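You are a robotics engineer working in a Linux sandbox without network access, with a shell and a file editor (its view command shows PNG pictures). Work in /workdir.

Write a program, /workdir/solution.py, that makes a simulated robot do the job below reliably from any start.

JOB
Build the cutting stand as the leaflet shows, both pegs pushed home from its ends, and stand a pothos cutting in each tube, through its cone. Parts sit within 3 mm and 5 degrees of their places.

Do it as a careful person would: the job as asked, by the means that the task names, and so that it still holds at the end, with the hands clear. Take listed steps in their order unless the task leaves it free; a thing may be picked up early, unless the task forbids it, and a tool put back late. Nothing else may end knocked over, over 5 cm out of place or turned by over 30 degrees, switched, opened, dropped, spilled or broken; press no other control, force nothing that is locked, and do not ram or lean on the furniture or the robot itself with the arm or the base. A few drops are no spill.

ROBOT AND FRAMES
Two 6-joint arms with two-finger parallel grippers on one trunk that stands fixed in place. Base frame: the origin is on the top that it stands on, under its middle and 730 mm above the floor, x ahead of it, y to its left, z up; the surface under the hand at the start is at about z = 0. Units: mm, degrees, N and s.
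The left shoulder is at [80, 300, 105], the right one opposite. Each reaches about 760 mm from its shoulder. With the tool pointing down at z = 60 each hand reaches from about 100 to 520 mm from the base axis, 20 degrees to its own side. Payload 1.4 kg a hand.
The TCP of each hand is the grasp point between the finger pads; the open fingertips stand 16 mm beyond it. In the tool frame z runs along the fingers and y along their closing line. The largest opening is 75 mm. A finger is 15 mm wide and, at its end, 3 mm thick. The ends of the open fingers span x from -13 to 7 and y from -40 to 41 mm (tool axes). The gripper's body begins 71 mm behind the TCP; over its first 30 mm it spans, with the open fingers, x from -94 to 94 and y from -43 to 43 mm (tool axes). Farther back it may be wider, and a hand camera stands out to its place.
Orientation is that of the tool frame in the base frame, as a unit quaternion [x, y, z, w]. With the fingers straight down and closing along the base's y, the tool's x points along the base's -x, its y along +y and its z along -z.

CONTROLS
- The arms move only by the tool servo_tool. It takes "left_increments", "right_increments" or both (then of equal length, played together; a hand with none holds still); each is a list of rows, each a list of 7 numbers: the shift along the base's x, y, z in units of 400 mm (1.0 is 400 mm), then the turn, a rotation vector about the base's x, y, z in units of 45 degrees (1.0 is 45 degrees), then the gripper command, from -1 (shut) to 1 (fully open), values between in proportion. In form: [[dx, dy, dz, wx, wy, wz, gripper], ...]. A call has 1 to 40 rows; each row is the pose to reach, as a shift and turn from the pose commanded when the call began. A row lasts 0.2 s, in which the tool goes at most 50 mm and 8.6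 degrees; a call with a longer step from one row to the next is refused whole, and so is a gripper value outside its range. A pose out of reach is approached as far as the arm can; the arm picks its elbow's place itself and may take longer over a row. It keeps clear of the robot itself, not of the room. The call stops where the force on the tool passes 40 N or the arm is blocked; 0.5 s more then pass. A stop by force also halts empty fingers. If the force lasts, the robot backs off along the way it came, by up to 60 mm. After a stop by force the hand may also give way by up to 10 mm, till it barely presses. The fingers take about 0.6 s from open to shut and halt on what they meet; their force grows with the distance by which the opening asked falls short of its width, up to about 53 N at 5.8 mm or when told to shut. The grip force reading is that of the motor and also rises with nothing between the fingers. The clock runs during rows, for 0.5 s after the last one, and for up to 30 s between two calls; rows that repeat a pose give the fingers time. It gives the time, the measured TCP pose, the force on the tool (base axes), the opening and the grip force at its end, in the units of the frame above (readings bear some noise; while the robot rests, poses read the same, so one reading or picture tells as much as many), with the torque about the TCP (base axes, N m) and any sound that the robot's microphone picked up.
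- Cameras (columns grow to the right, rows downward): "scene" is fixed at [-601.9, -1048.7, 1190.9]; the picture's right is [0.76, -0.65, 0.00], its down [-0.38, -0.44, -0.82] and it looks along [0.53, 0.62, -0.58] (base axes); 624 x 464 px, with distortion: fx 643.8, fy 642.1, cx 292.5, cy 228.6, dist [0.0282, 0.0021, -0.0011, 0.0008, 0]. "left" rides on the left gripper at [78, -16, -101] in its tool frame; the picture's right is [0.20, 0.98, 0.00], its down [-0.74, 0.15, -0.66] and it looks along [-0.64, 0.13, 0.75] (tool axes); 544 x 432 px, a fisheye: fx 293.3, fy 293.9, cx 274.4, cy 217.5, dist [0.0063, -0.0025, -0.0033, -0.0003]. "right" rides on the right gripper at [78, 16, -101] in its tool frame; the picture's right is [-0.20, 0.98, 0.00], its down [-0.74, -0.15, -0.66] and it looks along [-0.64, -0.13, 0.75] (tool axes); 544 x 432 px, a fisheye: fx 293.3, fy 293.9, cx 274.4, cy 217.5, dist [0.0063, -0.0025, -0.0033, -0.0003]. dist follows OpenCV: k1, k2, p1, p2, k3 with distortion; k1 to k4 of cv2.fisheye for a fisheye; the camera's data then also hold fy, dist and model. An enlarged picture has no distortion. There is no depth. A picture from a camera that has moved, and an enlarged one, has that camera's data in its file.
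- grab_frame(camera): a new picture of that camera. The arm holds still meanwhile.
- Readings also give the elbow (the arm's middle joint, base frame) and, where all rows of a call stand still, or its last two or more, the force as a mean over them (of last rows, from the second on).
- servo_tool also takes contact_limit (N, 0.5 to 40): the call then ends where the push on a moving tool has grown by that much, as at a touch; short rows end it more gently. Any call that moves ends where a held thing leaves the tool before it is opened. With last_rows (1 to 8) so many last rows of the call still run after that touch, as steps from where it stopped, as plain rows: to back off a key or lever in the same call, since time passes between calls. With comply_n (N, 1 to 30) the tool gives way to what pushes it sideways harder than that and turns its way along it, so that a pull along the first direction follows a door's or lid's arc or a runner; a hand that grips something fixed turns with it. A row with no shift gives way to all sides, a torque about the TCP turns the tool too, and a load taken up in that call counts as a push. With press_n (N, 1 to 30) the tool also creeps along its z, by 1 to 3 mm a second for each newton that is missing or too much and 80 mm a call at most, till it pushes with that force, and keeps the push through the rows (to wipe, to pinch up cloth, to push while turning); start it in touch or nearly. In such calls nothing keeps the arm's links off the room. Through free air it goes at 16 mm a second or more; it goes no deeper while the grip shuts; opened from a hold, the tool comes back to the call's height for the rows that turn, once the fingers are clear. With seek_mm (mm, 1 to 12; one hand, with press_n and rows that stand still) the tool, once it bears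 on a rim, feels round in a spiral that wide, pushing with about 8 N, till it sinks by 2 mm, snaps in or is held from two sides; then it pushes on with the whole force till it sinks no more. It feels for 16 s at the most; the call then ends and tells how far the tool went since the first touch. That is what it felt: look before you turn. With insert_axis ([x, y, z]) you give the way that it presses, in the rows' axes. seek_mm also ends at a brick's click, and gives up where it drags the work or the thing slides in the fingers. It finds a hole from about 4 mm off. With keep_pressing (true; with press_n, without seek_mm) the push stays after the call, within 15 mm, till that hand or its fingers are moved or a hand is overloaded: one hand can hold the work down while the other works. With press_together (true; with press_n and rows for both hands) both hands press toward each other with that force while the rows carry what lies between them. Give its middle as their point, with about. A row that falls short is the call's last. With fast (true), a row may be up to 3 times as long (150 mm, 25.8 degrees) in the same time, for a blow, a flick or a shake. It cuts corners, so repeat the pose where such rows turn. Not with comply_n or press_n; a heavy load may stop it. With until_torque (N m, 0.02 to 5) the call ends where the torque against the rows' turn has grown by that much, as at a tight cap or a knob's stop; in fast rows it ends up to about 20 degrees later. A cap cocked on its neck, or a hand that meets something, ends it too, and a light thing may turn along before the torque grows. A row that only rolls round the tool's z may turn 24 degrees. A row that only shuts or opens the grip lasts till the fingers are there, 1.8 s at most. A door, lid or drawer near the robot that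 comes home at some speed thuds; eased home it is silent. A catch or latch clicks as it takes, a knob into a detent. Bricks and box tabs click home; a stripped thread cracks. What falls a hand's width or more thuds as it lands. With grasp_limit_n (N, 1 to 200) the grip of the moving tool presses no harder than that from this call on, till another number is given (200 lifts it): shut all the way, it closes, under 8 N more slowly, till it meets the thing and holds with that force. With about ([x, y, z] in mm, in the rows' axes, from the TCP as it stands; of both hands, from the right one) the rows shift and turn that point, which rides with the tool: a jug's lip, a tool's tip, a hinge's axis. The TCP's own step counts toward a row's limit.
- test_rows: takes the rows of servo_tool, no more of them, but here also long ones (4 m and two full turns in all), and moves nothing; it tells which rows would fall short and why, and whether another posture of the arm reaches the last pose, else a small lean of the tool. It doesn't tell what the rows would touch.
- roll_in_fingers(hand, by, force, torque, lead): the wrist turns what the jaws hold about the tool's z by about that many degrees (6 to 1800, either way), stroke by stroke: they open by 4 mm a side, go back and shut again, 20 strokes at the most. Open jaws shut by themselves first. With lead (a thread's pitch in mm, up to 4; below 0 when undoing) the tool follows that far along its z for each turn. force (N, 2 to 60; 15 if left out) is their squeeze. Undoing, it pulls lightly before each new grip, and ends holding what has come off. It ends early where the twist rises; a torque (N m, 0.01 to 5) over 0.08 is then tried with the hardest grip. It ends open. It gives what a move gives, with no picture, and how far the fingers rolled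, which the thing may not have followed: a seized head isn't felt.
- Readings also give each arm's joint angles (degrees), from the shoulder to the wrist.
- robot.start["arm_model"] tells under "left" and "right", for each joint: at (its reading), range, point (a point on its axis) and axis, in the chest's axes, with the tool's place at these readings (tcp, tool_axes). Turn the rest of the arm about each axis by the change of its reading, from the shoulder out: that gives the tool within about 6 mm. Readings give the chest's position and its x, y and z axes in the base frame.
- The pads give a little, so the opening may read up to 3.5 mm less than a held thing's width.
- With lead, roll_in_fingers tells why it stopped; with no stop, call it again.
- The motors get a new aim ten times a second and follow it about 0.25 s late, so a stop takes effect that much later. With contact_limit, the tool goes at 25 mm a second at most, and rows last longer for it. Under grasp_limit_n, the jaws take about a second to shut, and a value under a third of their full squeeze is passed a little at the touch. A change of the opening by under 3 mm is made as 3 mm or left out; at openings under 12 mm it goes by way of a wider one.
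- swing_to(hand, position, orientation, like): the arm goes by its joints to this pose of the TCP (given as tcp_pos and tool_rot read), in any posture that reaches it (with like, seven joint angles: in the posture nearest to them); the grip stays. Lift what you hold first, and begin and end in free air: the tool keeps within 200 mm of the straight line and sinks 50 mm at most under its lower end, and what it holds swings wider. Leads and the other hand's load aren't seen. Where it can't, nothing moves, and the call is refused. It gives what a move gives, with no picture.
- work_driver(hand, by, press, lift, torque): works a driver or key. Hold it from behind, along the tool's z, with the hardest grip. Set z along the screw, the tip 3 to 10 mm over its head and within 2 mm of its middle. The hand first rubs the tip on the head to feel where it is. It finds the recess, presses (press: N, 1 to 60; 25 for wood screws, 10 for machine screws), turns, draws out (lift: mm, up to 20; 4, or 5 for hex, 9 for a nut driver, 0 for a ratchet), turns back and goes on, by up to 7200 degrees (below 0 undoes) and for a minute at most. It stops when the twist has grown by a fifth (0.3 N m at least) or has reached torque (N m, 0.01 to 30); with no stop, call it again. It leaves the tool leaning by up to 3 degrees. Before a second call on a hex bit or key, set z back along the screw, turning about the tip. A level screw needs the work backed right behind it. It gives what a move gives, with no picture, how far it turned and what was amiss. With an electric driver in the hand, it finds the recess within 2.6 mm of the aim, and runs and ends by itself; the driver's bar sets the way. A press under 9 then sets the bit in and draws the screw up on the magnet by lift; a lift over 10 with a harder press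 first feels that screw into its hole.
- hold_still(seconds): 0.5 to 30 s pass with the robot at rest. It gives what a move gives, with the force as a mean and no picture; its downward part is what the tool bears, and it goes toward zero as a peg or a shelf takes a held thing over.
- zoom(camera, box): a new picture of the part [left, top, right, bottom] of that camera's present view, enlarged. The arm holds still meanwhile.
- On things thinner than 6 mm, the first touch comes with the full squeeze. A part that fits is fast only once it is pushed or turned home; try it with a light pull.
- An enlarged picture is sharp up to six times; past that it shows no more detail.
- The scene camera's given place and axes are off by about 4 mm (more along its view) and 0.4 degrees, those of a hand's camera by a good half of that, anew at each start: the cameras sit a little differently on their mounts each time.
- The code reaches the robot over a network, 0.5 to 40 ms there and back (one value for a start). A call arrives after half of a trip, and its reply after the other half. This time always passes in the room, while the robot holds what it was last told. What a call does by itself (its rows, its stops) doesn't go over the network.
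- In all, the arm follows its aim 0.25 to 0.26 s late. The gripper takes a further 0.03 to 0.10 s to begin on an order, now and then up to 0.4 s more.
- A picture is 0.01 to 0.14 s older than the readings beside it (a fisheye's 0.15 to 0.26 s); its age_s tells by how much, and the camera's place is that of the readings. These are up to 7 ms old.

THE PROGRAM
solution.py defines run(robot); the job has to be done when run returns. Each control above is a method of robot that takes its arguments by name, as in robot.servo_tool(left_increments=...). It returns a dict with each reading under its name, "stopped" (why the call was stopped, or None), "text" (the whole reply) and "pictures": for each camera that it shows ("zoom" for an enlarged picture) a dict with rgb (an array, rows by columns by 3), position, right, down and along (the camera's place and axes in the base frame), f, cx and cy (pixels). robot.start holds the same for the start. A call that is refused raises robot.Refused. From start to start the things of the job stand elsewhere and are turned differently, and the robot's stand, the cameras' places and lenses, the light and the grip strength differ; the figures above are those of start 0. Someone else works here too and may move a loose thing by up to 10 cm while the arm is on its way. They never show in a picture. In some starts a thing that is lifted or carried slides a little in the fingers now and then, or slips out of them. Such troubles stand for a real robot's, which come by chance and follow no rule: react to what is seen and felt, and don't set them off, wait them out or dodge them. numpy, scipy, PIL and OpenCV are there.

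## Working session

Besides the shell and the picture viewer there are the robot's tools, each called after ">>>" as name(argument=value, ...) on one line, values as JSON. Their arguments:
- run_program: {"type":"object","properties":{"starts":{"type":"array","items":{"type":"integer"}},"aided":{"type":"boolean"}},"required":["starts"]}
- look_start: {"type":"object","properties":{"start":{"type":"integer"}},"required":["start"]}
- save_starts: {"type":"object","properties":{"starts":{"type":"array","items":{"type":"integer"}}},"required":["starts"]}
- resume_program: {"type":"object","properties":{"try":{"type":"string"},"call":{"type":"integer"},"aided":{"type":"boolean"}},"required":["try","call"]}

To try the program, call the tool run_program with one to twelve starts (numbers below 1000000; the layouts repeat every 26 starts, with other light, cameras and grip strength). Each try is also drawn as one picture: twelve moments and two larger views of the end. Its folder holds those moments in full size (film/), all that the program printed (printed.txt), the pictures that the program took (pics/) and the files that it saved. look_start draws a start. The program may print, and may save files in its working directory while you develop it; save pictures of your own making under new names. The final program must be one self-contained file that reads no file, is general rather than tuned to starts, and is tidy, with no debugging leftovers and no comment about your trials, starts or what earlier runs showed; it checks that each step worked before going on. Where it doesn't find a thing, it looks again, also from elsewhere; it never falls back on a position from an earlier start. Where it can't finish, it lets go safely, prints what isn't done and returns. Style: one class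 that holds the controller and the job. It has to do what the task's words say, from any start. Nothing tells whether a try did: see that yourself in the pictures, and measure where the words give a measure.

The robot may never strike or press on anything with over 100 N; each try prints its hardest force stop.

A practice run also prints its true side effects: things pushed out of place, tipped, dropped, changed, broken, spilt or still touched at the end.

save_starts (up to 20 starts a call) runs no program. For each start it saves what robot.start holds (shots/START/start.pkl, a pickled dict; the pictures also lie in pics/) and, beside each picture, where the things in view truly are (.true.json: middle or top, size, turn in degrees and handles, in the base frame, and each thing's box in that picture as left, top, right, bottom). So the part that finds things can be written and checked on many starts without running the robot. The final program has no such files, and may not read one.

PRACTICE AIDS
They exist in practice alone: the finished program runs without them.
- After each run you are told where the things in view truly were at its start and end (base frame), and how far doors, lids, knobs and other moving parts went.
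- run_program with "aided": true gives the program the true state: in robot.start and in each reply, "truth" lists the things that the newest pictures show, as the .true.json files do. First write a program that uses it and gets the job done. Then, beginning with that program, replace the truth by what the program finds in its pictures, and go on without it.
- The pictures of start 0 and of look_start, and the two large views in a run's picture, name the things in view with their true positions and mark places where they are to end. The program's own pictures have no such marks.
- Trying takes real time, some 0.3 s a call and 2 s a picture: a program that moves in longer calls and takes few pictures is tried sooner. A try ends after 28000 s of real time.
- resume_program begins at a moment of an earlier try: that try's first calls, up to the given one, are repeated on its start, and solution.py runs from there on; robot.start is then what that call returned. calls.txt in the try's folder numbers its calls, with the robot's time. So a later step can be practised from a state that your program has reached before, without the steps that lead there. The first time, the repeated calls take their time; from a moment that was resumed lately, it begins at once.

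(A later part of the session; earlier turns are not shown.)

View /workdir/tmp/o.png

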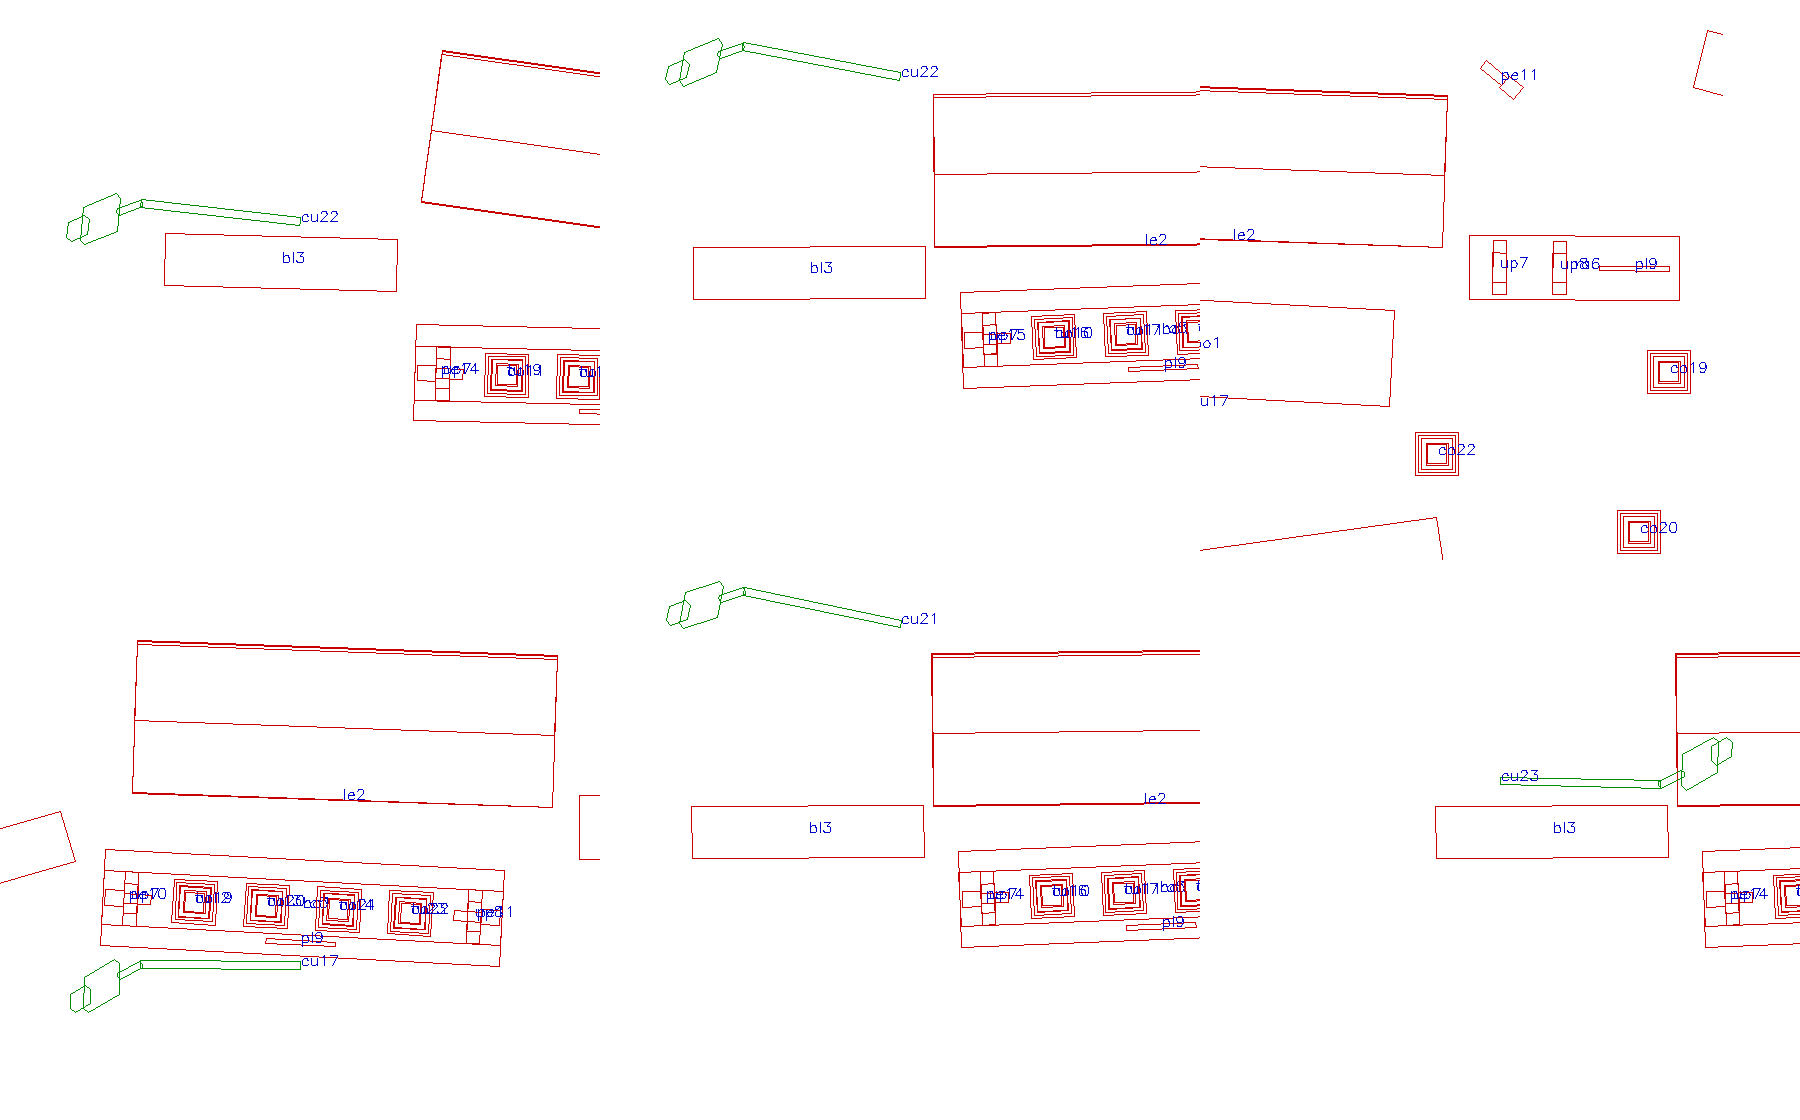

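```bash
cd /workdir; wc -l core.py; grep -n "^    def \|^def \|^class " core.py | head -200
```

```text
2407 core.py
15:def shift(x=0.0, y=0.0, z=0.0):
22:def turn(axis, angle):
32:def flat(x, y, yaw=0.0):
36:def yaw_of(T):
40:def inverse(T):
47:def apply(T, points):
54:def twist(d):
62:def untwist(T):
66:def axes(x, y, z, origin=(0, 0, 0)):
73:def norm(v):
77:def unit(v):
81:def grid(*ranges):
85:def span(limit, step):
92:def box(centre, size, rounding=0.0):
97:def drum(z0, z1, radius):
101:def rod(a, b, radius):
108:def moved(solids, T, grow=0.0):
112:def corners(solids):
116:def distance(solid, points):
123:def balls(solids, step, margin=0.0):
136:def free_share(eye, points, solids):
152:def hidden(eye, points, solids):
190:def frames(foot, a):
200:def joints_for(foot, T):
217:def in_short_steps(chain):
225:def gravity_torques(a, payload=0.0):
235:def joint_errors(errors, a, payload=0.0):
242:def finger_thickness(z):
246:def hand_solids(hand, opening, camera=True):
258:def hand_balls(hand, opening):
269:def parked(hand):
279:def line(a, b, trim=0.8):
285:def loop(points, trim=0.8):
289:def rectangle(x, y, z, length, width, trim=0.8):
293:def circle(x, y, z, radius):
298:def cuboid(solid, trim=1.5):
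307:def shape(edges, solids, walls=(), level=None, tint=None, yaws=(0,), clear=False):
313:def moved_edges(edges, T):
317:def joined(members):
325:def upright_shape():
333:def cone_shape():
339:def block_shape(size, tint, yaws, trim=4):
381:def part(anchors, yaws, leans, depths, width, opening, symmetry=1, lift=25, force=200, thin=False, roll=0, upright=90):
398:def on_stem(anchors, depths, opening):
430:def entry(depth, push, slides=(), tilt=(0, 0), last=0, lookout=(0, 0, 0), foot=((0, 0, 0),), frame=np.eye(4), leeway=(2.5, 5), speed=20):
473:def on_origin(kind, R):
478:def rests(kind):
483:def toppled(kind, T):
491:def lying(T):
529:def camera_pose(picture):
533:def lens_pixels(lens, X):
545:def make_view(picture, C, blockers, doubt):
551:def tones(view):
557:def pixels(view, X):
561:def sample(image, uv):
567:def shows(view, points, blockers):
572:def outline(form, eye):
584:def visible_edges(view, form, T, blockers=(), gap=5):
600:def nearest_edges(view, uv, normal, reach):
616:def best_nudge(view, form, T, blockers):
624:def fit(views, form, T, expected, spread, blockers=(), reaches=(9, 6, 4, 3, 2, 2)):
653:def edge_maps(view, tolerance):
668:def match(view, form, T, poses, tolerance, blockers=()):
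681:def best_fit(views, form, expected, poses, scores, spread, blockers=()):
697:def locate(views, form, T, doubt, spread, blockers=()):
709:def locate_along(views, form, T, way, lean, blockers):
718:def locate_held(view, form, tool, grip, doubt, spread, blockers):
730:def warmth(views, form, T, blockers):
744:def onto_plane(view, image, z, region):
753:def coarse_rays(view):
760:def trust(view, z, blockers):
769:def overhead(views, z, region, blockers):
785:def from_above(form, rest):
795:def spot(views, form, region, count, blockers, base=0.0):
835:def green_maps(views, blockers, printed):
848:def softened(chart, blur, grow=3):
852:def green_marks(views, maps, poses):
863:def greenness(views, maps, poses):
869:def green_share(views, maps, T):
876:def fit_cutting(views, maps, T, pivot, spread, rng, lying=False):
893:def fit_lying_cutting(views, maps, T, doubt, rng):
898:def fit_standing_cutting(views, maps, seat, rng):
907:def stem_guesses(view, chart):
929:def spot_cuttings(views, maps, region, count, standing, rng):
944:def erase_cutting(view, charts, T):
955:class Builder:
956:    def __init__(self, robot):
976:    def read_joints(self, hand):
984:    def joints(self, hand):
989:    def payload(self, hand):
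993:    def tool(self, hand, a=None):
996:    def camera(self, hand, a=None):
1000:    def solve(self, hand, T):
1003:    def slack(self, hand, a):
1008:    def arm_solids(self, hand, camera=True, a=None, opening=None):
1015:    def add(self, kind, T, host=None):
1020:    def put(self, thing, T):
1027:    def solids(self, things):
1030:    def known(self, *without):
1033:    def blockers(self, *without):
1036:    def other_arm(self, hand, parked_if_free):
1040:    def obstacles(self, hand, without=(), other_parked=False):
1047:    def clearance(self, *arguments, **options):
1050:    def gaps(self, hand, a, obstacles, opening=None, load=None, floor=0.0, far=40.0):
1082:    def load(self, hand):
1086:    def travel_of(self, hand, a):
1091:    def between(self, hand, a, b, step=14):
1095:    def rising(self, hand, a, height):
1110:    def escaping(self, hand, a, obstacles, load):
1122:    def find_way(self, hand, goal):
1160:    def bearing(self, hand, a):
1166:    def command(self, hand, aims, **options):
1190:    def lose(self, hand):
1200:    def take_reply(self, reply):
1210:    def motor_angles(self, hand, a):
1213:    def follow(self, hand, postures, speed):
1229:    def go(self, hand, goal):
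1236:    def back_off(self, hand):
1247:    def go_to(self, hand, T):
1251:    def reach(self, hand, poses):
1257:    def glide(self, hand, T, speed=35):
1264:    def wiggle(self, hand, postures, strengths=GENTLE):
1270:    def pressing(self, hand, poses, point, force):
1276:    def settle(self, hand, T, tolerance=1.2, points=((0, 0, 0),), tries=3):
1286:    def set_fingers(self, hand, opening, **options):
1291:    def park(self, hand):
1295:    def begin_search(self):
1311:    def look(self, camera, points=None, pad=10, frame=None):
1325:    def in_sight(self, hand, a, points, blockers=(), frame=(15, 15, 529, 417)):
1339:    def tour(self, hand, postures):
1349:    def scan(self, region, count, views):
1376:    def viewpoints(self, hand, points, count, blockers, steep):
1397:    def close_views(self, points, count, blockers, steep=50):
1405:    def board_in_camera(self, hand, errors, read, play, board):
1410:    def calibration_postures(self, hand, board, count):
1431:    def sight_board(self, hand, board, doubt):
1444:    def adjust(self, sightings, guess):
1467:    def calibrate(self, guess):
1484:    def first_sight_of_board(self):
1498:    def missing(self, kind):
1501:    def greens(self, views, wanted=None):
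1512:    def guesses(self, kind, views, region, count, rest=None, base=0.0):
1530:    def admit(self, kind, found):
1548:    def take_stock(self):
1564:    def survey(self):
1571:    def access(self, hand, thing, part, stations, turns, usable, hosts, ignored=()):
1617:    def usable(self, part, ways=None):
1621:    def possible(self, ways):
1624:    def ways_to_take(self, thing, part, T, others=None, ignored=()):
1637:    def ways_to_seat(self, thing, part, seat, others=None, ignored=()):
1644:    def leaf_turns(self, seat):
1650:    def before_seat(self, kind, seat, gap, aside=np.eye(4)):
1655:    def best_move(self, thing, part, takes, leaves, seat=None):
1667:    def cheapest(self, moves, fair=FAIR_COST, count=1):
1676:    def free_places(self, thing, rest, near, avoided=()):
1691:    def rests_for(self, thing):
1700:    def plan_direct(self, thing, seat, ignored=()):
1708:    def plan_relay(self, thing, seat, ignored=()):
1728:    def places_for(self, thing, part, takes, rest, avoided=()):
1734:    def plan_aside(self, thing, avoided=(), ignored=()):
1741:    def loose(self, *kinds):
1744:    def gap(self, thing, solids):
1748:    def lying_on(self, thing):
1753:    def plan_clearing(self, thing, seat):
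1765:    def next_move(self, kind, seats):
1781:    def strokes(self, thing):
1799:    def rake_way(self, hand, thing, point, poses):
1829:    def plan_rake(self, thing):
1848:    def stand(self):
1851:    def free_seats(self, kind):
1854:    def nearest_seat(self, thing):
1857:    def offset(self, thing, seat):
1864:    def holder_of(self, thing):
1872:    def host_of(self, thing):
1880:    def note(self, thing, T):
1887:    def accept(self, thing):
1892:    def round_seat(self, seat):
1897:    def sight(self, views, thing, T, doubt, spread=STANDING):
1922:    def sunk(self, thing, T):
1928:    def find_stand(self, views, doubt=5):
1936:    def find_again(self, hand, thing):
1952:    def look_closely(self, thing, poses, album=None):
1973:    def measured(self, thing):
1981:    def search(self, thing, views, region):
1997:    def find_lost(self, thing):
2018:    def sight_cutting_in_hand(self, hand, views, spread):
2026:    def note_grip(self, hand, found):
2032:    def check_grip(self, hand):
2051:    def witness_grip(self, hand, views):
2059:    def sight_seat(self, move, witnessed):
2085:    def hover(self, move, T):
2091:    def close_in(self, move, T):
2108:    def holds(self, move):
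2111:    def holds_well(self, move):
2114:    def pinch(self, move):
2128:    def take(self, move):
2149:    def let_go(self, hand, opening, way):
2156:    def release(self, move, T):
2165:    def to_tool(self, move):
2170:    def set_down(self, move):
```

```bash
cd /workdir; sed -n 1,14p core.py; sed -n 345,528p core.py
```

```text
"""Builds the cutting stand of the leaflet and stands a pothos cutting in each tube.

Lengths are in mm, angles in degrees, poses are 4 x 4 matrices in the base frame.
"""
from types import SimpleNamespace as Record

import cv2
import numpy as np
from scipy.spatial import ConvexHull
from scipy.spatial.transform import Rotation

# ---------------------------------------------------------------- poses


HOLES = (-108, -36, 36, 108)
SLOT_Y = -35
WALNUT, PINE, WHITE, GREEN, GLASS = (0, 0.5, 0), (0.25, 0.6, 0), (0.6, 0, 0), (0, 0, 0.4), (0.2, 0, 0)
CROSSWISE = np.arange(-150, -29, 3)
PEG = [box((-13.7, 0, 8.5), (18.4, 15.45, 16.3)), box((9.1, 0, 5.1), (27.2, 9.85, 8.4))]
LEAFLET = moved([box((0, 0, 150), (420, 2, 300))], shift(z=5) @ turn('x', -30))
STEM = 160
LEAF = shift(0, 17, 182) @ turn('x', -40)
CUTTING_OUTLINE = np.vstack([(0, 0, 0), (0, 0, STEM), apply(LEAF, [
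    (0, 0, 0), (16, 0, 4), (23, 0, 18), (18, 0, 36), (0, 0, 62), (-18, 0, 36), (-23, 0, 18), (-16, 0, 4), (0, 0, 0)])])

SHAPES = {
    'board': shape([rectangle(0, 0, 24, 399.9, 96, 5), rectangle(0, SLOT_Y, 24, 70.8, 5.7)]
                   + [rectangle(x, 0, 24, 14.55, 30.55) for x in MORTISES] + [circle(x, 0, 24, 15.6) for x in HOLES],
                   [box((0, 0, 12), (400, 96, 24))], level=24, tint=WALNUT, yaws=np.arange(-130, -49, 1.5)),
    'rail': shape([rectangle(0, 0, z, 399.9, 53.85, 5) for z in (15, 0.1)]
                  + [rectangle(x, 0, 15, 14.95, 30.95) for x in MORTISES] + [circle(x, 0, 15, 15.9) for x in HOLES],
                  [box((0, 0, 7.5), (400, 54, 15))], level=15, tint=WALNUT, yaws=np.arange(-180, 0, 1.5)),
    'upright': upright_shape(),
    'peg': shape([cuboid(s, 2) for s in PEG], PEG, level=9.3, tint=PINE, yaws=np.arange(0, 360, 10)),
    'plate': block_shape((69.6, 4.5, 32), PINE, CROSSWISE, 1.5),
    'tube': shape([circle(0, 0, z, radius) for z, radius in ((105, 15.05), (105, 12.7), (101.8, 15.05), (5, 12), (0.8, 13.6))],
                  [drum(0, 105, 15)], [(5, 15, 100, 15)], level=105, clear=True),
    'cone': cone_shape(),
    'cutting': shape([circle(0, 0, 0, 2.7)], [drum(0, STEM, 2.7), rod((0, 0, STEM), LEAF[:3, 3], 2.5)]
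                     + moved([box((0, 0, 22), (44, 8, 40)), box((0, 0, 50), (20, 8, 20))], LEAF), [(0, 2.7, STEM, 2.7)]),
    'rack': block_shape((210, 64, 24), PINE, CROSSWISE),
    'block': block_shape((232, 52, 46), PINE, CROSSWISE),
    'carton': block_shape((122, 58, 186), GREEN, np.arange(-125, -54, 3)),
    'leaflet': shape([cuboid(LEAFLET[0])], LEAFLET + [box((0, 76, 1), (420, 152, 2)), box((0, 110, 65), (420, 76, 130))],
                     level=5, tint=WHITE, yaws=np.arange(-114, -65, 1.5)),
}

# ---------------------------------------------------------------- the job


def part(anchors, yaws, leans, depths, width, opening, symmetry=1, lift=25, force=200, thin=False, roll=0, upright=90):
    """A family of grips on a part, as tool poses in its frame. An anchor (x, z, cost) is the point between the pads.

    Lift is how far the part is raised when taken. A thin part is taken so that both corners of the pads cover it.
    A lean of more than upright costs more, as the hand's camera then sees little of the seat.
    """
    anchor, yaw, lean, depth = grid(np.arange(len(anchors)), yaws, leans, depths).T
    x, z, cost = np.array(anchors, float)[anchor.astype(int)].T
    cost = cost + depth / 8 + np.maximum(abs(lean) - upright, 0) / 15
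    if thin:
        slant = np.radians(90 - abs(lean))
        depth = 16 + 7 * abs(np.tan(slant)) - (16 - depth) / np.cos(slant)
    grips = shift(x, 0, z) @ turn('y', roll) @ turn('z', yaw) @ turn('y', 180 - lean) @ shift(z=-depth)
    return Record(grips=grips, cost=cost, width=width, opening=opening, force=force,
                  symmetry=turn('z', np.arange(0, 360, 360 / symmetry)), lift=lift)


def on_stem(anchors, depths, opening):
    """A family of grips on a cutting's stem; those cost more whose fingers come near the leaf, as a touch topples it."""
    family = part(anchors, np.arange(0, 360, 15), np.r_[-135:-59:15, 45:136:15], depths, 6, opening, lift=30, thin=True)
    fingers = hand_balls('left', opening)
    points = apply(family.grips, fingers[fingers[:, 3] == 0, :3])
    gaps = np.min([distance(s, points.reshape(-1, 3)) for s in SHAPES['cutting'].solids[1:]], 0).reshape(len(points), -1).min(1)
    family.cost += np.interp(gaps, (0, 4, 9), (5, 1.5, 0)) + np.resize(np.maximum(np.array(depths) - 13.5, 0) * 2, len(gaps))
    return family


# The first family of each kind is the usual one; the others serve in tight spots and for parts that have fallen over.
GRIPS = {
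    'upright': [part([(0, 66, 0), (0, 84, 0.4), (0, 100, 1)], (90,), np.arange(-80, 81, 10), (0,), 14, 36, 2, lift=35),
                part([(0, 62, 0)], (0,), np.arange(-130, 131, 5), (10.5, 12.5, 15), 54, 75, 2)],
    'rail': [part([(0, 8, 0), (-35, 8, 1), (35, 8, 1), (-70, 8, 3), (70, 8, 3)], (0,), np.arange(-60, 61, 6), (6, 9, 12), 54, 75, 2)],
    'peg': [part([(-14, 9, 0), (-14, 12, 1)], (0, 180), np.arange(-70, 71, 7), (7, 9.5, 12), 16, 32),
            part([(-14, 9, 0.5)], (0, 180), np.arange(-180, 180, 9), (9.5, 12, 15), 16, 25),
            part([(0, 5, 1)], (90, 270), np.arange(-180, 180, 9), (9, 12, 15, 18), 46, 58),
            part([(6, 5, 1), (14, 5, 1.5)], (0, 180), np.arange(-70, 71, 7), (12, 14, 17), 10, 20)],
    'plate': [part([(0, 25, 0), (0, 28, 0.8)], (90,), np.arange(20, 65, 2), (4, 7, 10), 70, 75, lift=28),
              part([(0, 22, 1)], (90, 270), np.arange(-135, 136, 5), (8, 14, 16, 18), 70, 75, lift=28)],
    'tube': [part([(0, 98, 0)], (0,), np.arange(-70, 81, 10), (1, 5), 30, 52, 24, force=25, upright=35),
             part([(0, 96, 0.5), (0, 70, 1)], (0,), np.arange(-130, 131, 10), (2, 7), 30, 42, 24, force=25)],
    'cone': [part([(0, 26, 0)], (0,), np.arange(-70, 81, 10), (0, 6), 44, 64, 24, force=25, upright=35),
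             part([(0, 25, 1)], (0,), np.r_[-180:180:10, 46, 53, 56], (3, 10, 14), 44, 54, 24, force=25)],
    'cutting': [on_stem([(0, 142, 0), (0, 130, 0.3)], (3, 7, 10.5, 13.5), 22),
                on_stem([(0, z, 1 + abs(z - 130) / 50) for z in range(15, 160, 26)], (9, 13.5, 15), 15)],
}
# One finger behind a peg's head and the other behind its tenon squeeze the peg home.
SQUEEZE = part([(-14, 9.5, 0), (-14, 11, 0.5), (-14, 12.5, 1)], (90, 270), np.arange(-42, 43, 6), (16,), 32, 70, roll=-6)


def entry(depth, push, slides=(), tilt=(0, 0), last=0, lookout=(0, 0, 0), foot=((0, 0, 0),), frame=np.eye(4), leeway=(2.5, 5), speed=20):
    """How a part goes into its seat: how deep, with what push, and how far short of it the hand lets go.

    A tight fit is begun tilted, so that one corner dips in, and slides over the rim through points (x, y, push along x, push along y).
    The z of the frame is the way out. From the lookout, beside the way in, the hand measures both; the foot goes in first.
    It counts as seated where the pictures show its foot within the leeway, along the way and across it.
    """
    return Record(depth=depth, push=push, slides=np.array(slides, float), tilt=np.array(tilt, float), last=last,
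                  lookout=shift(*lookout), foot=np.array(foot, float), frame=frame, leeway=leeway, speed=speed)


ENTRIES = {
    'upright': entry(15, 2.5, [(-2.5, -3.5, 0, 0), (2, -3.5, 2, 0), (0, -3.5, -0.8, 0), (0, -3.5, 0, 0), (0, 2, 0, 1.5)], (3, 3.5)),
    'rail': entry(36, 4.5, [(-2.5, -3.5, 0, 0), (6, -3.5, 2, 0), (-6, -3.5, -2, 0), (0, -3.5, 0, 0), (0, 5, 0, 2)], (0, -3.5),
                  foot=[(x, 0, 0) for x in MORTISES], leeway=(2.5, 6)),
    'peg': entry(27, 1.2, [(-2, 0, 0, 0), (2, 0, 2, 0), (0, 0, -0.8, 0)], (5, 0), 16, (0, 0, 10), [(22, 0, 4)],
                 axes((0, 1, 0), (0, 0, -1), (-1, 0, 0), (22, 0, 4)), (6, 5)),
    'plate': entry(10, 2, [(-4, -3.5, 0, 0), (4, -3.5, 1.5, 0), (0.5, -3.5, 0.3, 0), (0.5, 3.5, 0.3, 1)], (5, 2.5),
                   lookout=(0, -22, 5), frame=turn('z', 90), speed=9),
    'tube': entry(83, 1.2, leeway=(3, 14)),
    'cone': entry(12, 1, leeway=(3, 5)),
    'cutting': entry(118, 0.2, last=2, foot=[(0, 0, 0), (0, 0, 92)], leeway=(12, 16)),
}
HOVER, FAIR_COST, DETOUR, MOST_MOVES = 48, 11, 2, 6
# The opening of the fingers when they rake a thing along the table.
RAKE = 3.0
# Ways of the open hand from a grip: their shares back along the fingers, upward and along the pads, their length and cost.
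RETREATS = [(1, 0, 0, HOVER, 0), (1, 1, 0, HOVER, 0.1), (0, 1, 0, HOVER, 0.2), (1, 0, 0, 28, 2), (1, 1, 0, 28, 2), (0, 1, 0, 28, 2),
            (1, 0, -5, 40, 3), (1, 0, 5, 40, 3)]
WEIGHTS = {'rail': 0.18, 'upright': 0.04, 'plate': 0.09, 'tube': 0.05, 'cone': 0.025}
ANY_YAW = turn('z', np.arange(0, 360, 15))
# How parts can lie when they have fallen over, those first that are the soonest put right.
TUMBLES = {
    'upright': [turn('y', 90), turn('x', 90)],
    'peg': [turn('x', 90), turn('x', -90), turn('y', -90), turn('x', 180)],
    'plate': [turn('x', -90)],
    'tube': [turn('y', 90), turn('y', -90)],
    'cone': [turn('y', 60), turn('y', 90), turn('x', 180)],
}
# The hand cannot always turn a part all the way. Let go of in one of these poses, it topples into the rest of that number.
TOPPLES = {'peg': [(turn('x', 24), 0), (turn('x', -24), 0), (turn('x', 114), 1), (turn('x', -114), 2)], 'cone': [(turn('y', 108), 2)]}


def on_origin(kind, R):
    points = apply(R, SHAPES[kind].edges[:, :3])
    return shift(*-(points.min(0) + points.max(0) * (1, 1, 0)) * (0.5, 0.5, 1)) @ R


def rests(kind):
    """The poses in which a thing can rest on the origin, the proper one first."""
    return [np.eye(4)] + [on_origin(kind, R) for R in TUMBLES.get(kind, ())]


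def toppled(kind, T):
    """Where a thing comes to rest that is let go of at T."""
    for R, rank in TOPPLES.get(kind, ()):
        if np.allclose(R[2, :3], T[2, :3]):
            return T @ inverse(on_origin(kind, R)) @ rests(kind)[rank]
    return T


def lying(T):
    """How a cutting is set down: it keeps its roll and lies as low as it can."""
    roll = np.degrees(np.arctan2(T[2, 1], -T[2, 0]))
    poses = turn('y', np.arange(45, 135)) @ turn('z', roll) @ shift(z=-STEM / 2)
    heights = apply(poses, CUTTING_OUTLINE)[..., 2]
    i = (-heights.min(1)).argmin()
    return shift(z=5 - heights[i].min()) @ poses[i]


# The leaflet's steps, with the seats in the frame of the base board.
STEPS = {
    'upright': [shift(x, 0, 9) for x in MORTISES],
    'rail': [shift(z=86)],
    'peg': [turn('z', yaw) @ shift(-174.5, 0, 101) for yaw in (0, 180)],
    'plate': [shift(0, SLOT_Y, 14)],
    'tube': [shift(x, 0, 18) for x in HOLES],
    'cone': [shift(x, 0, 111) for x in HOLES],
    'cutting': [shift(x, 0, 23) for x in HOLES],
}

# What stands on the table: how many, and the least score and share of edges that tell one.
INVENTORY = {'board': (1, 0.3, 0.55), 'leaflet': (1, 0.25, 0.5), 'block': (1, 0.45, 0.35), 'carton': (1, 0.2, 0.45), 'rail': (1, 0.35, 0.6),
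             'rack': (1, 0.28, 0.4), 'cone': (4, 0.55, 0.4), 'peg': (2, 0.45, 0.4), 'tube': (4, 0.25, 0.5), 'cutting': (4, 0, 0.5),
             'upright': (2, 0.25, 0.5), 'plate': (1, 0.25, 0.5)}
SOUGHT = list(INVENTORY)[1:-2]
WARMTHS = {'upright': 0.12, 'rail': 0.12, 'peg': 0.22, 'plate': 0.3}
IN_RACK = [('upright', shift(-75, 0, 7)), ('upright', shift(-15, 0, 7)), ('plate', shift(60, 0, 12))]
IN_BLOCK = [shift(x, 0, 5) for x in (-90, -30, 30, 90)]

# ---------------------------------------------------------------- pictures

WIDE = (110, 10, 440, 290)
# How far a fit may stray from the expected pose, as a shift and a turn.
STANDING, LOOSE, FALLEN = (5, 5, 1, 0.5, 0.5, 5), (5, 5, 1.2, 2, 2, 1.5), (6, 6, 6, 10, 10, 10)
SLIDING, SEATED = (2, 0.6, 2, 0.7, 2.5, 0.7), (1.5, 1.5, 1.5, 1.5, 1.5, 1.5)
HELD = {'plate': (2, 0.6, 2, 0.7, 2.5, 4), 'tube': (2, 1, 2, 1.5, 2.5, 0.7)}
```

```bash
cd /workdir; sed -n 1568,1850p core.py
```

```text
    # ------------------------------------------------------------ planning

    def access(self, hand, thing, part, stations, turns, usable, hosts, ignored=()):
        """For each grip: what it costs to hold the thing, best turned, at all stations; and the open hand's way from the first."""
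        grip, turned = grid(np.flatnonzero(usable), np.arange(len(turns))).T
        local = turns[turned] @ part.grips[grip]
        poses = stations[0] @ local
        others = self.obstacles(hand, [thing, *hosts, *ignored], True)
        fingers = hand_balls(hand, part.opening)

        def cost_at(poses):
            _, first, back = np.unique(poses.reshape(-1, 16).round(1) + 0, axis=0, return_index=True, return_inverse=True)
            a = self.solve(hand, poses[first])
            slack, cost = self.slack(hand, a), np.full(len(a), np.inf)
            low = apply(poses[first], fingers[:, :3])[..., 2].min(1)
            i = np.flatnonzero((slack > 1.5) & (low > -0.3))
            near = self.clearance(hand, a[i], self.solids(hosts), part.opening, floor=-1.5, far=6)
            i, near = i[near > 1], near[near > 1]
            gap = self.clearance(hand, a[i], others, part.opening, floor=-20, far=20)
            cost[i] = np.where(gap > -2, 150 / np.maximum(gap + 5, 1) ** 2 + 1.5 / near + 8 / slack[i] + 0.01 * abs(a[i, 4]), np.inf)
            return cost[back.ravel()]

        def clear_of_thing(local):
            points = apply(local, fingers[:, :3]).reshape(-1, 3)
            gaps = np.min([distance(s, points) for s in SHAPES[thing.kind].solids], 0)
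            return (gaps.reshape(len(local), -1) - fingers[:, 3]).min(1) > 1

        cost = np.zeros(len(poses))
        for station in stations:
            i = np.flatnonzero(np.isfinite(cost))
            cost[i] = np.maximum(cost[i], cost_at(station @ local[i])) if len(i) else 0
        best, ways = np.full(len(poses), np.inf), np.zeros((len(poses), 3))
        for back, up, along, length, extra in RETREATS:
            way = length * unit(up * np.eye(3)[2] + poses[:, :3, :3] @ (along, 0, -back))
            total = np.where(best > cost + extra + 1, cost + extra, np.inf)
            for share in (1, 0.6, 0.3, 0):
                i = np.flatnonzero(np.isfinite(total))
                if len(i):
                    away = shift(*(share * way[i]).T) @ poses[i]
                    clear = clear_of_thing(inverse(stations[0] @ turns[turned[i]]) @ away)
                    total[i] += np.where(clear, cost_at(away) / 5 if share else 0, np.inf)
            ways[total < best], best = way[total < best], np.minimum(best, total)
        best += min(thing.mishaps, 3) * self.rng.uniform(0, 1, len(best))
        out = Record(cost=np.full(len(usable), np.inf), turn=np.zeros((len(usable), 4, 4)), way=np.zeros((len(usable), 3)), stations=stations)
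        order = np.argsort(-best)
        out.cost[grip[order]], out.turn[grip[order]], out.way[grip[order]] = best[order], turns[turned[order]], ways[order]
        return out

    def usable(self, part, ways=None):
        """For each hand, the grips that serve these ways; without ways, all."""
        return {hand: np.isfinite(ways[hand].cost) if ways else np.ones(len(part.grips), bool) for hand in SIDE}

    def possible(self, ways):
        return any(np.isfinite(way.cost).any() for way in ways.values())

    def ways_to_take(self, thing, part, T, others=None, ignored=()):
        """How each hand can take a thing at T, or leave it there, by the grips that also serve the other ways."""
        hosts, lift, turns, way = [], np.array([0, 0, part.lift]), part.symmetry, ENTRIES[thing.kind]
        if T is thing.T and thing.host is self.board:
            hosts, lift = self.stand(), (T @ way.frame)[:3, 2] * (way.depth + 12)
        elif T is thing.T and thing.host:
            hosts, lift = [thing.host], np.array([0, 0, max(part.lift, SHAPES[thing.host.kind].level + 10 - T[2, 3])])
        if thing.kind == 'cutting':
            level = (np.degrees(np.arctan2(T[2, 1], T[2, 0])) + 7.5) % 15 - 7.5
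            turns = turn('z', level + np.array([0] if part is GRIPS['cutting'][0] else [0, -7.5, 7.5]))
        stations = shift(*np.outer(lift, np.linspace(0, 1, int(norm(lift) / 45) + 2))) @ T
        return {hand: self.access(hand, thing, part, stations, turns, usable, hosts, ignored) for hand, usable in self.usable(part, others).items()}

    def ways_to_seat(self, thing, part, seat, others=None, ignored=()):
        turns, way = self.leaf_turns(seat) if thing.kind == 'cutting' else part.symmetry, ENTRIES[thing.kind]
        stations = self.before_seat(thing.kind, seat, np.linspace(way.last, way.depth + 12, int(way.depth / 45) + 2))
        stations = np.vstack([stations, [self.board.T @ way.lookout @ inverse(self.board.T) @ stations[-1]]])
        hosts = self.stand()
        return {hand: self.access(hand, thing, part, stations, turns, usable, hosts, ignored) for hand, usable in self.usable(part, others).items()}

    def leaf_turns(self, seat):
        """The turns of a cutting in a seat that keep its leaf off the free seats and the other leaves."""
        others = [apply(inverse(self.board.T) @ t.T, (0, 35, 205)) for t in self.things if t.kind == 'cutting' and t.seat is not None]
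        others = np.array(others + [other[:3, 3] for other in self.free_seats('cutting') if not np.array_equal(other, seat)])
        return ANY_YAW[norm(apply(seat @ ANY_YAW, (0, 50, 0))[:, None, :2] - others[:, :2]).min(1) > 42]

    def before_seat(self, kind, seat, gap, aside=np.eye(4)):
        """A part's pose on its way into a seat."""
        frame = ENTRIES[kind].frame
        return self.board.T @ seat @ frame @ shift(z=gap) @ aside @ inverse(frame)

    def best_move(self, thing, part, takes, leaves, seat=None):
        """The best hand and grip for both ends of a move; None if no grip serves both."""
        costs = {hand: part.cost + takes[hand].cost + leaves[hand].cost for hand in SIDE}
        hand = min(SIDE, key=lambda hand: costs[hand].min())
        i = costs[hand].argmin()
        if not np.isfinite(costs[hand][i]):
            return None
        take, leave = (Record(way=ways[hand].way[i], stations=ways[hand].stations) for ways in (takes, leaves))
        turned = takes[hand].turn[i]
        return Record(cost=costs[hand][i], hand=hand, thing=thing, part=part, seat=seat, take=take, leave=leave,
                      grip=turned @ part.grips[i], turn=leaves[hand].turn[i] @ inverse(turned))

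    def cheapest(self, moves, fair=FAIR_COST, count=1):
        """The cheapest of the moves, of which no more are worked out once so many have a fair cost."""
        found = []
        for move in filter(None, moves):
            found.append(move)
            if sum(m.cost < fair for m in found) == count:
                break
        return min(found, key=lambda m: m.cost, default=None)

    def free_places(self, thing, rest, near, avoided=()):
        """Poses in which a thing could rest on the bare table, amid where things were found; those first that are roomy and near a point."""
        n = 2000
        poses = flat(*self.rng.uniform((140, -660, 0), (580, 660, 360), (n, 3)).T) @ rest
        body = balls(SHAPES[thing.kind].solids, 14)
        points = apply(poses, body[:, :3]).reshape(-1, 3)
        feet = [s for arm in self.arms.values() for s in moved([drum(0, 100, 75)], arm.foot)]
        solids = self.room + feet + self.solids([t for t in self.things if t is not thing]) + list(avoided)
        rim = ConvexHull(self.tabletop).equations
        inside = 30 - (points[:, :2] @ rim[:, :2].T + rim[:, 2]).max(1)
        room = (np.min([inside] + [distance(s, points) for s in solids], 0).reshape(n, -1) - body[:, 3]).min(1)
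        far = norm(apply(poses, body[:, :3].mean(0))[:, :2] - near)
        order = np.argsort(far / 8 - np.minimum(room, 60) + self.rng.uniform(0, 25, n))
        return poses[order[room[order] > 15][:40]]

    def rests_for(self, thing):
        """The poses to let go of a thing in: the proper one, or else one that leaves it no worse than it lies."""
        kind, up = thing.kind, thing.T[2, :3]
        if kind == 'cutting':
            return [lying(thing.T)]
        rank = np.argmin([abs(R[2, 2] - up[2]) if len(GRIPS[kind][0].symmetry) > 1 else norm(R[2, :3] - up) for R in rests(kind)])
        topples = [(goal, on_origin(kind, R)) for R, goal in TOPPLES.get(kind, ()) if goal < rank]
        return [T for _, T in sorted(list(enumerate(rests(kind)[:rank + 1])) + topples, key=lambda option: option[0])]

    def plan_direct(self, thing, seat, ignored=()):
        def moves():
            for part in GRIPS[thing.kind]:
                takes = self.ways_to_take(thing, part, thing.T, ignored=ignored)
                yield self.best_move(thing, part, takes, self.ways_to_seat(thing, part, seat, takes, ignored), seat)

        return self.cheapest(moves())

    def plan_relay(self, thing, seat, ignored=()):
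        """A move to a place from which a hand can take the thing to its seat."""
        usual = GRIPS[thing.kind][0]
        leaves = self.ways_to_seat(thing, usual, seat, ignored=ignored)
        seater = min(SIDE, key=lambda hand: leaves[hand].cost.min())

        def moves():
            for part in GRIPS[thing.kind] if self.possible(leaves) else ():
                takes = self.ways_to_take(thing, part, thing.T, ignored=ignored)
                taker = min(SIDE, key=lambda hand: takes[hand].cost.min())
                near = (280, 180 * (SIDE[taker] + SIDE[seater]))
                for T in self.free_places(thing, self.rests_for(thing)[0], near) if self.possible(takes) else ():
                    first = self.best_move(thing, part, takes, self.ways_to_take(thing, part, T, takes, ignored))
                    second = first and self.best_move(thing, usual, self.ways_to_take(thing, usual, T, leaves, ignored), leaves)
                    if second:
                        first.cost = max(first.cost, second.cost) + 0.2 * min(first.cost, second.cost) + DETOUR
                        yield first

        return self.cheapest(moves(), FAIR_COST + DETOUR, 3)

    def places_for(self, thing, part, takes, rest, avoided=()):
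        """A move that takes a thing to a roomy place away from the board."""
        avoided = moved(SHAPES['board'].solids, self.board.T, 50) + list(avoided)
        places = self.free_places(thing, rest, (330, 1.3 * thing.T[1, 3]), avoided) if self.possible(takes) else ()
        return self.cheapest((self.best_move(thing, part, takes, self.ways_to_take(thing, part, T, takes)) for T in places), count=3)

    def plan_aside(self, thing, avoided=(), ignored=()):
        """A move that takes a thing elsewhere and puts it as nearly right as can be."""
        self.measured(thing)
        takes = [(part, self.ways_to_take(thing, part, thing.T, ignored=ignored)) for part in GRIPS[thing.kind]]
        moves = (self.cheapest(self.places_for(thing, part, ways, rest, avoided) for part, ways in takes) for rest in self.rests_for(thing))
        return next(filter(None, moves), None)

    def loose(self, *kinds):
        return [t for t in self.things if t.kind in kinds and t.seat is None]

    def gap(self, thing, solids):
        body = balls(self.solids([thing]), 5)
        return min((distance(s, body[:, :3]) - body[:, 3]).min() for s in solids)

    def lying_on(self, thing):
        """The loose cuttings that a thing would carry along if it were lifted."""
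        swept = [s for z in range(10, 130, 6) for s in moved(self.solids([thing]), shift(z=z))]
        return [t for t in self.loose('cutting') if t is not thing and self.gap(t, swept) < 2]

    def plan_clearing(self, thing, seat):
        """A move that takes another loose thing out of the way of this one."""
        others = [t for t in self.loose('peg', 'tube', 'cone', 'cutting') if t is not thing]
        move = self.cheapest(plan(thing, seat, others) for plan in (self.plan_direct, self.plan_relay)) or self.plan_aside(thing, (), others)
        if not move:
            return None
        poses = [T @ grip for end, grip in ((move.take, move.grip), (move.leave, move.turn @ move.grip))
                 for T in (*end.stations, shift(*end.way) @ end.stations[0])]
        lane = [s for a in self.solve(move.hand, np.array(poses)) for s in self.arm_solids(move.hand, a=a, opening=move.part.opening)]
        blockers = self.lying_on(thing) or sorted((t for t in others if self.gap(t, lane) < 8), key=lambda t: self.gap(t, lane))
        return self.cheapest(self.plan_aside(t, moved(lane, np.eye(4), 15)) for t in blockers if t.moves < MOST_MOVES)

    def next_move(self, kind, seats):
        """The most direct of the moves that bring a step forward."""
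        things = sorted(self.loose(kind), key=lambda t: t.T[1, 3])
        seats = sorted(seats, key=lambda seat: (self.board.T @ seat)[1, 3])
        order = sorted(np.ndindex(len(things), len(seats)), key=lambda p: (abs(p[0] - p[1]), things[p[0]].mishaps))
        pairs = [(things[i], seats[j]) for i, j in order]
        free = [(thing, seat) for thing, seat in pairs if not self.lying_on(thing)]

        def moves():
            yield from (self.measured(thing) and self.plan_direct(thing, seat) for thing, seat in free)
            yield from (self.measured(thing) and self.plan_relay(thing, seat) for thing, seat in free[:len(things)] if thing.moves < MOST_MOVES)
            yield from (self.measured(thing) and self.plan_clearing(thing, seat) for thing, seat in pairs[:len(things)])

        return (self.cheapest(self.plan_aside(cutting) for cutting in self.lying_on(self.board) if cutting.host is not self.board)
                or self.cheapest(moves()) or self.cheapest(self.plan_aside(thing) for thing in things if thing.moves < MOST_MOVES))

    def strokes(self, thing):
        """Ways in which a thing would yield to a fingertip without meeting another: the point pushed, and the poses it goes through."""
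        shares, middle = np.linspace(0, 1, 7), SHAPES[thing.kind].solids[0].T[:3, 3]
        if thing.kind == 'cutting':
            ends = [((0, 0, z), shift(*apply(thing.T, (0, 0, pivot)))) for z, pivot in ((25, 175), (145, 0))]
            out = [(point, P @ turn('z', angle * shares) @ inverse(P) @ thing.T) for point, P in ends for angle in (-50, -35, -20, 20, 35, 50)]
        else:
            out = [(middle, shift(*np.outer(way, shares)) @ thing.T) for length in (30, 60, 100) for way in apply(ANY_YAW[::2], (length, 0, 0))]
        body = balls(SHAPES[thing.kind].solids, 5)
        solids = self.room + self.solids([t for t in self.things if t is not thing and t not in self.loose('cutting')])
        rim = ConvexHull(self.tabletop).equations

        def room(T):
            points = apply(T, body[:, :3])
            return (np.min([40 - (points[:, :2] @ rim[:, :2].T + rim[:, 2]).max(1)] + [distance(s, points) for s in solids], 0) - body[:, 3]).min()

        return [(point, poses) for point, poses in out if min(map(room, poses[1:])) > min(room(poses[0]) - 2, 3)]

    def rake_way(self, hand, thing, point, poses):
        """Postures that set the shut fingers down behind a point of a thing and draw them along the table; None if there are none."""
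        n, uniform, fingers = 30000, self.rng.uniform, hand_balls(hand, RAKE)
        start, end = apply(poses[[0, -1]], point) * (1, 1, 0)
        outward = np.degrees(np.arctan2(*(start - self.arms[hand].foot[:3, 3])[1::-1]))
        swing, roll, lean, behind = outward + uniform(-1, 1, n) ** 3 * 180, uniform(0, 360, n), uniform(0, 64, n), uniform(8, 60, n)
        easing = np.minimum(lean, uniform(-10, 35, n).clip(0))

        def tools(i, share):
            R = turn('z', swing[i]) @ turn('y', 180 - lean[i] + share * easing[i]) @ turn('z', roll[i]) @ shift(z=-16)
            tips = start + unit(end - start) * (share * (norm(end - start) + 10) - behind[i])[:, None]
            return shift(*tips[:, :2].T, -apply(R, fingers[fingers[:, 2] > 9, :3])[..., 2].min(1)) @ R

        i = np.arange(n)
        for share in (0, 1):
            i = i[self.slack(hand, self.solve(hand, tools(i, share))) > 1.5]
        i = i[np.argsort(behind[i] * self.rng.uniform(1, 2, len(i)))[:1500]]
        i = i[self.clearance(hand, self.solve(hand, tools(i, 0)), self.solids([thing]), RAKE, floor=-3.2) > 3][:100]
        if not len(i):
            return None
        chain = [tools(i, share) for share in np.linspace(0, 1, 9)]
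        lifts = [[shift(*height * unit(np.eye(3)[2] - 0.5 * T[:, :3, 2]).T) @ T for height in (15, 40)] for T in (chain[0], chain[-1])]
        a = self.solve(hand, np.array(lifts[0][::-1] + chain + lifts[1]))
        fine = self.slack(hand, a).min(0) > 0.5
        a, i = a[:, fine], i[fine]
        gaps = self.clearance(hand, a.reshape(-1, 6), self.obstacles(hand, [thing], True), RAKE, floor=-20, far=20).reshape(len(a), -1).min(0)
        gaps[self.clearance(hand, a.reshape(-1, 6), [], RAKE, floor=-0.5).reshape(len(a), -1).min(0) < 0] = 0
        cost = np.where(gaps > 2, behind[i] / 8 + 150 / (gaps + 5) ** 2, np.inf)
        return Record(hand=hand, thing=thing, postures=a[:, cost.argmin()], T=poses[-1], cost=cost.min()) if np.isfinite(cost).any() else None

    def plan_rake(self, thing):
        """A stroke that draws a thing which no hand can take to where one can, or at least nearer."""
        def distance_of(T):
            return min(norm(apply(T, SHAPES[thing.kind].solids[0].T[:3, 3]) - arm.foot[:3, 3]) for arm in self.arms.values())

        def options():
            for point, poses in sorted(self.strokes(thing), key=lambda stroke: distance_of(stroke[1][-1])):
                stroke = self.cheapest(self.rake_way(hand, thing, point, poses) for hand in SIDE)
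                if stroke:
                    ways = (self.ways_to_take(thing, part, stroke.T, ignored=self.loose('cutting')) for part in GRIPS[thing.kind])
                    costs = [way.cost.min() for both in ways for way in both.values()]
                    gain = distance_of(thing.T) - distance_of(stroke.T)
                    stroke.cost += min(costs + [40 - gain / 5 if gain > 12 else np.inf])
                    yield stroke if np.isfinite(stroke.cost) else None

        return self.cheapest(options(), 14, 2)

    # ------------------------------------------------------------ checking by eye

    def stand(self):
        return [self.board] + [t for t in self.things if t.seat is not None and t.kind != 'cutting']
```

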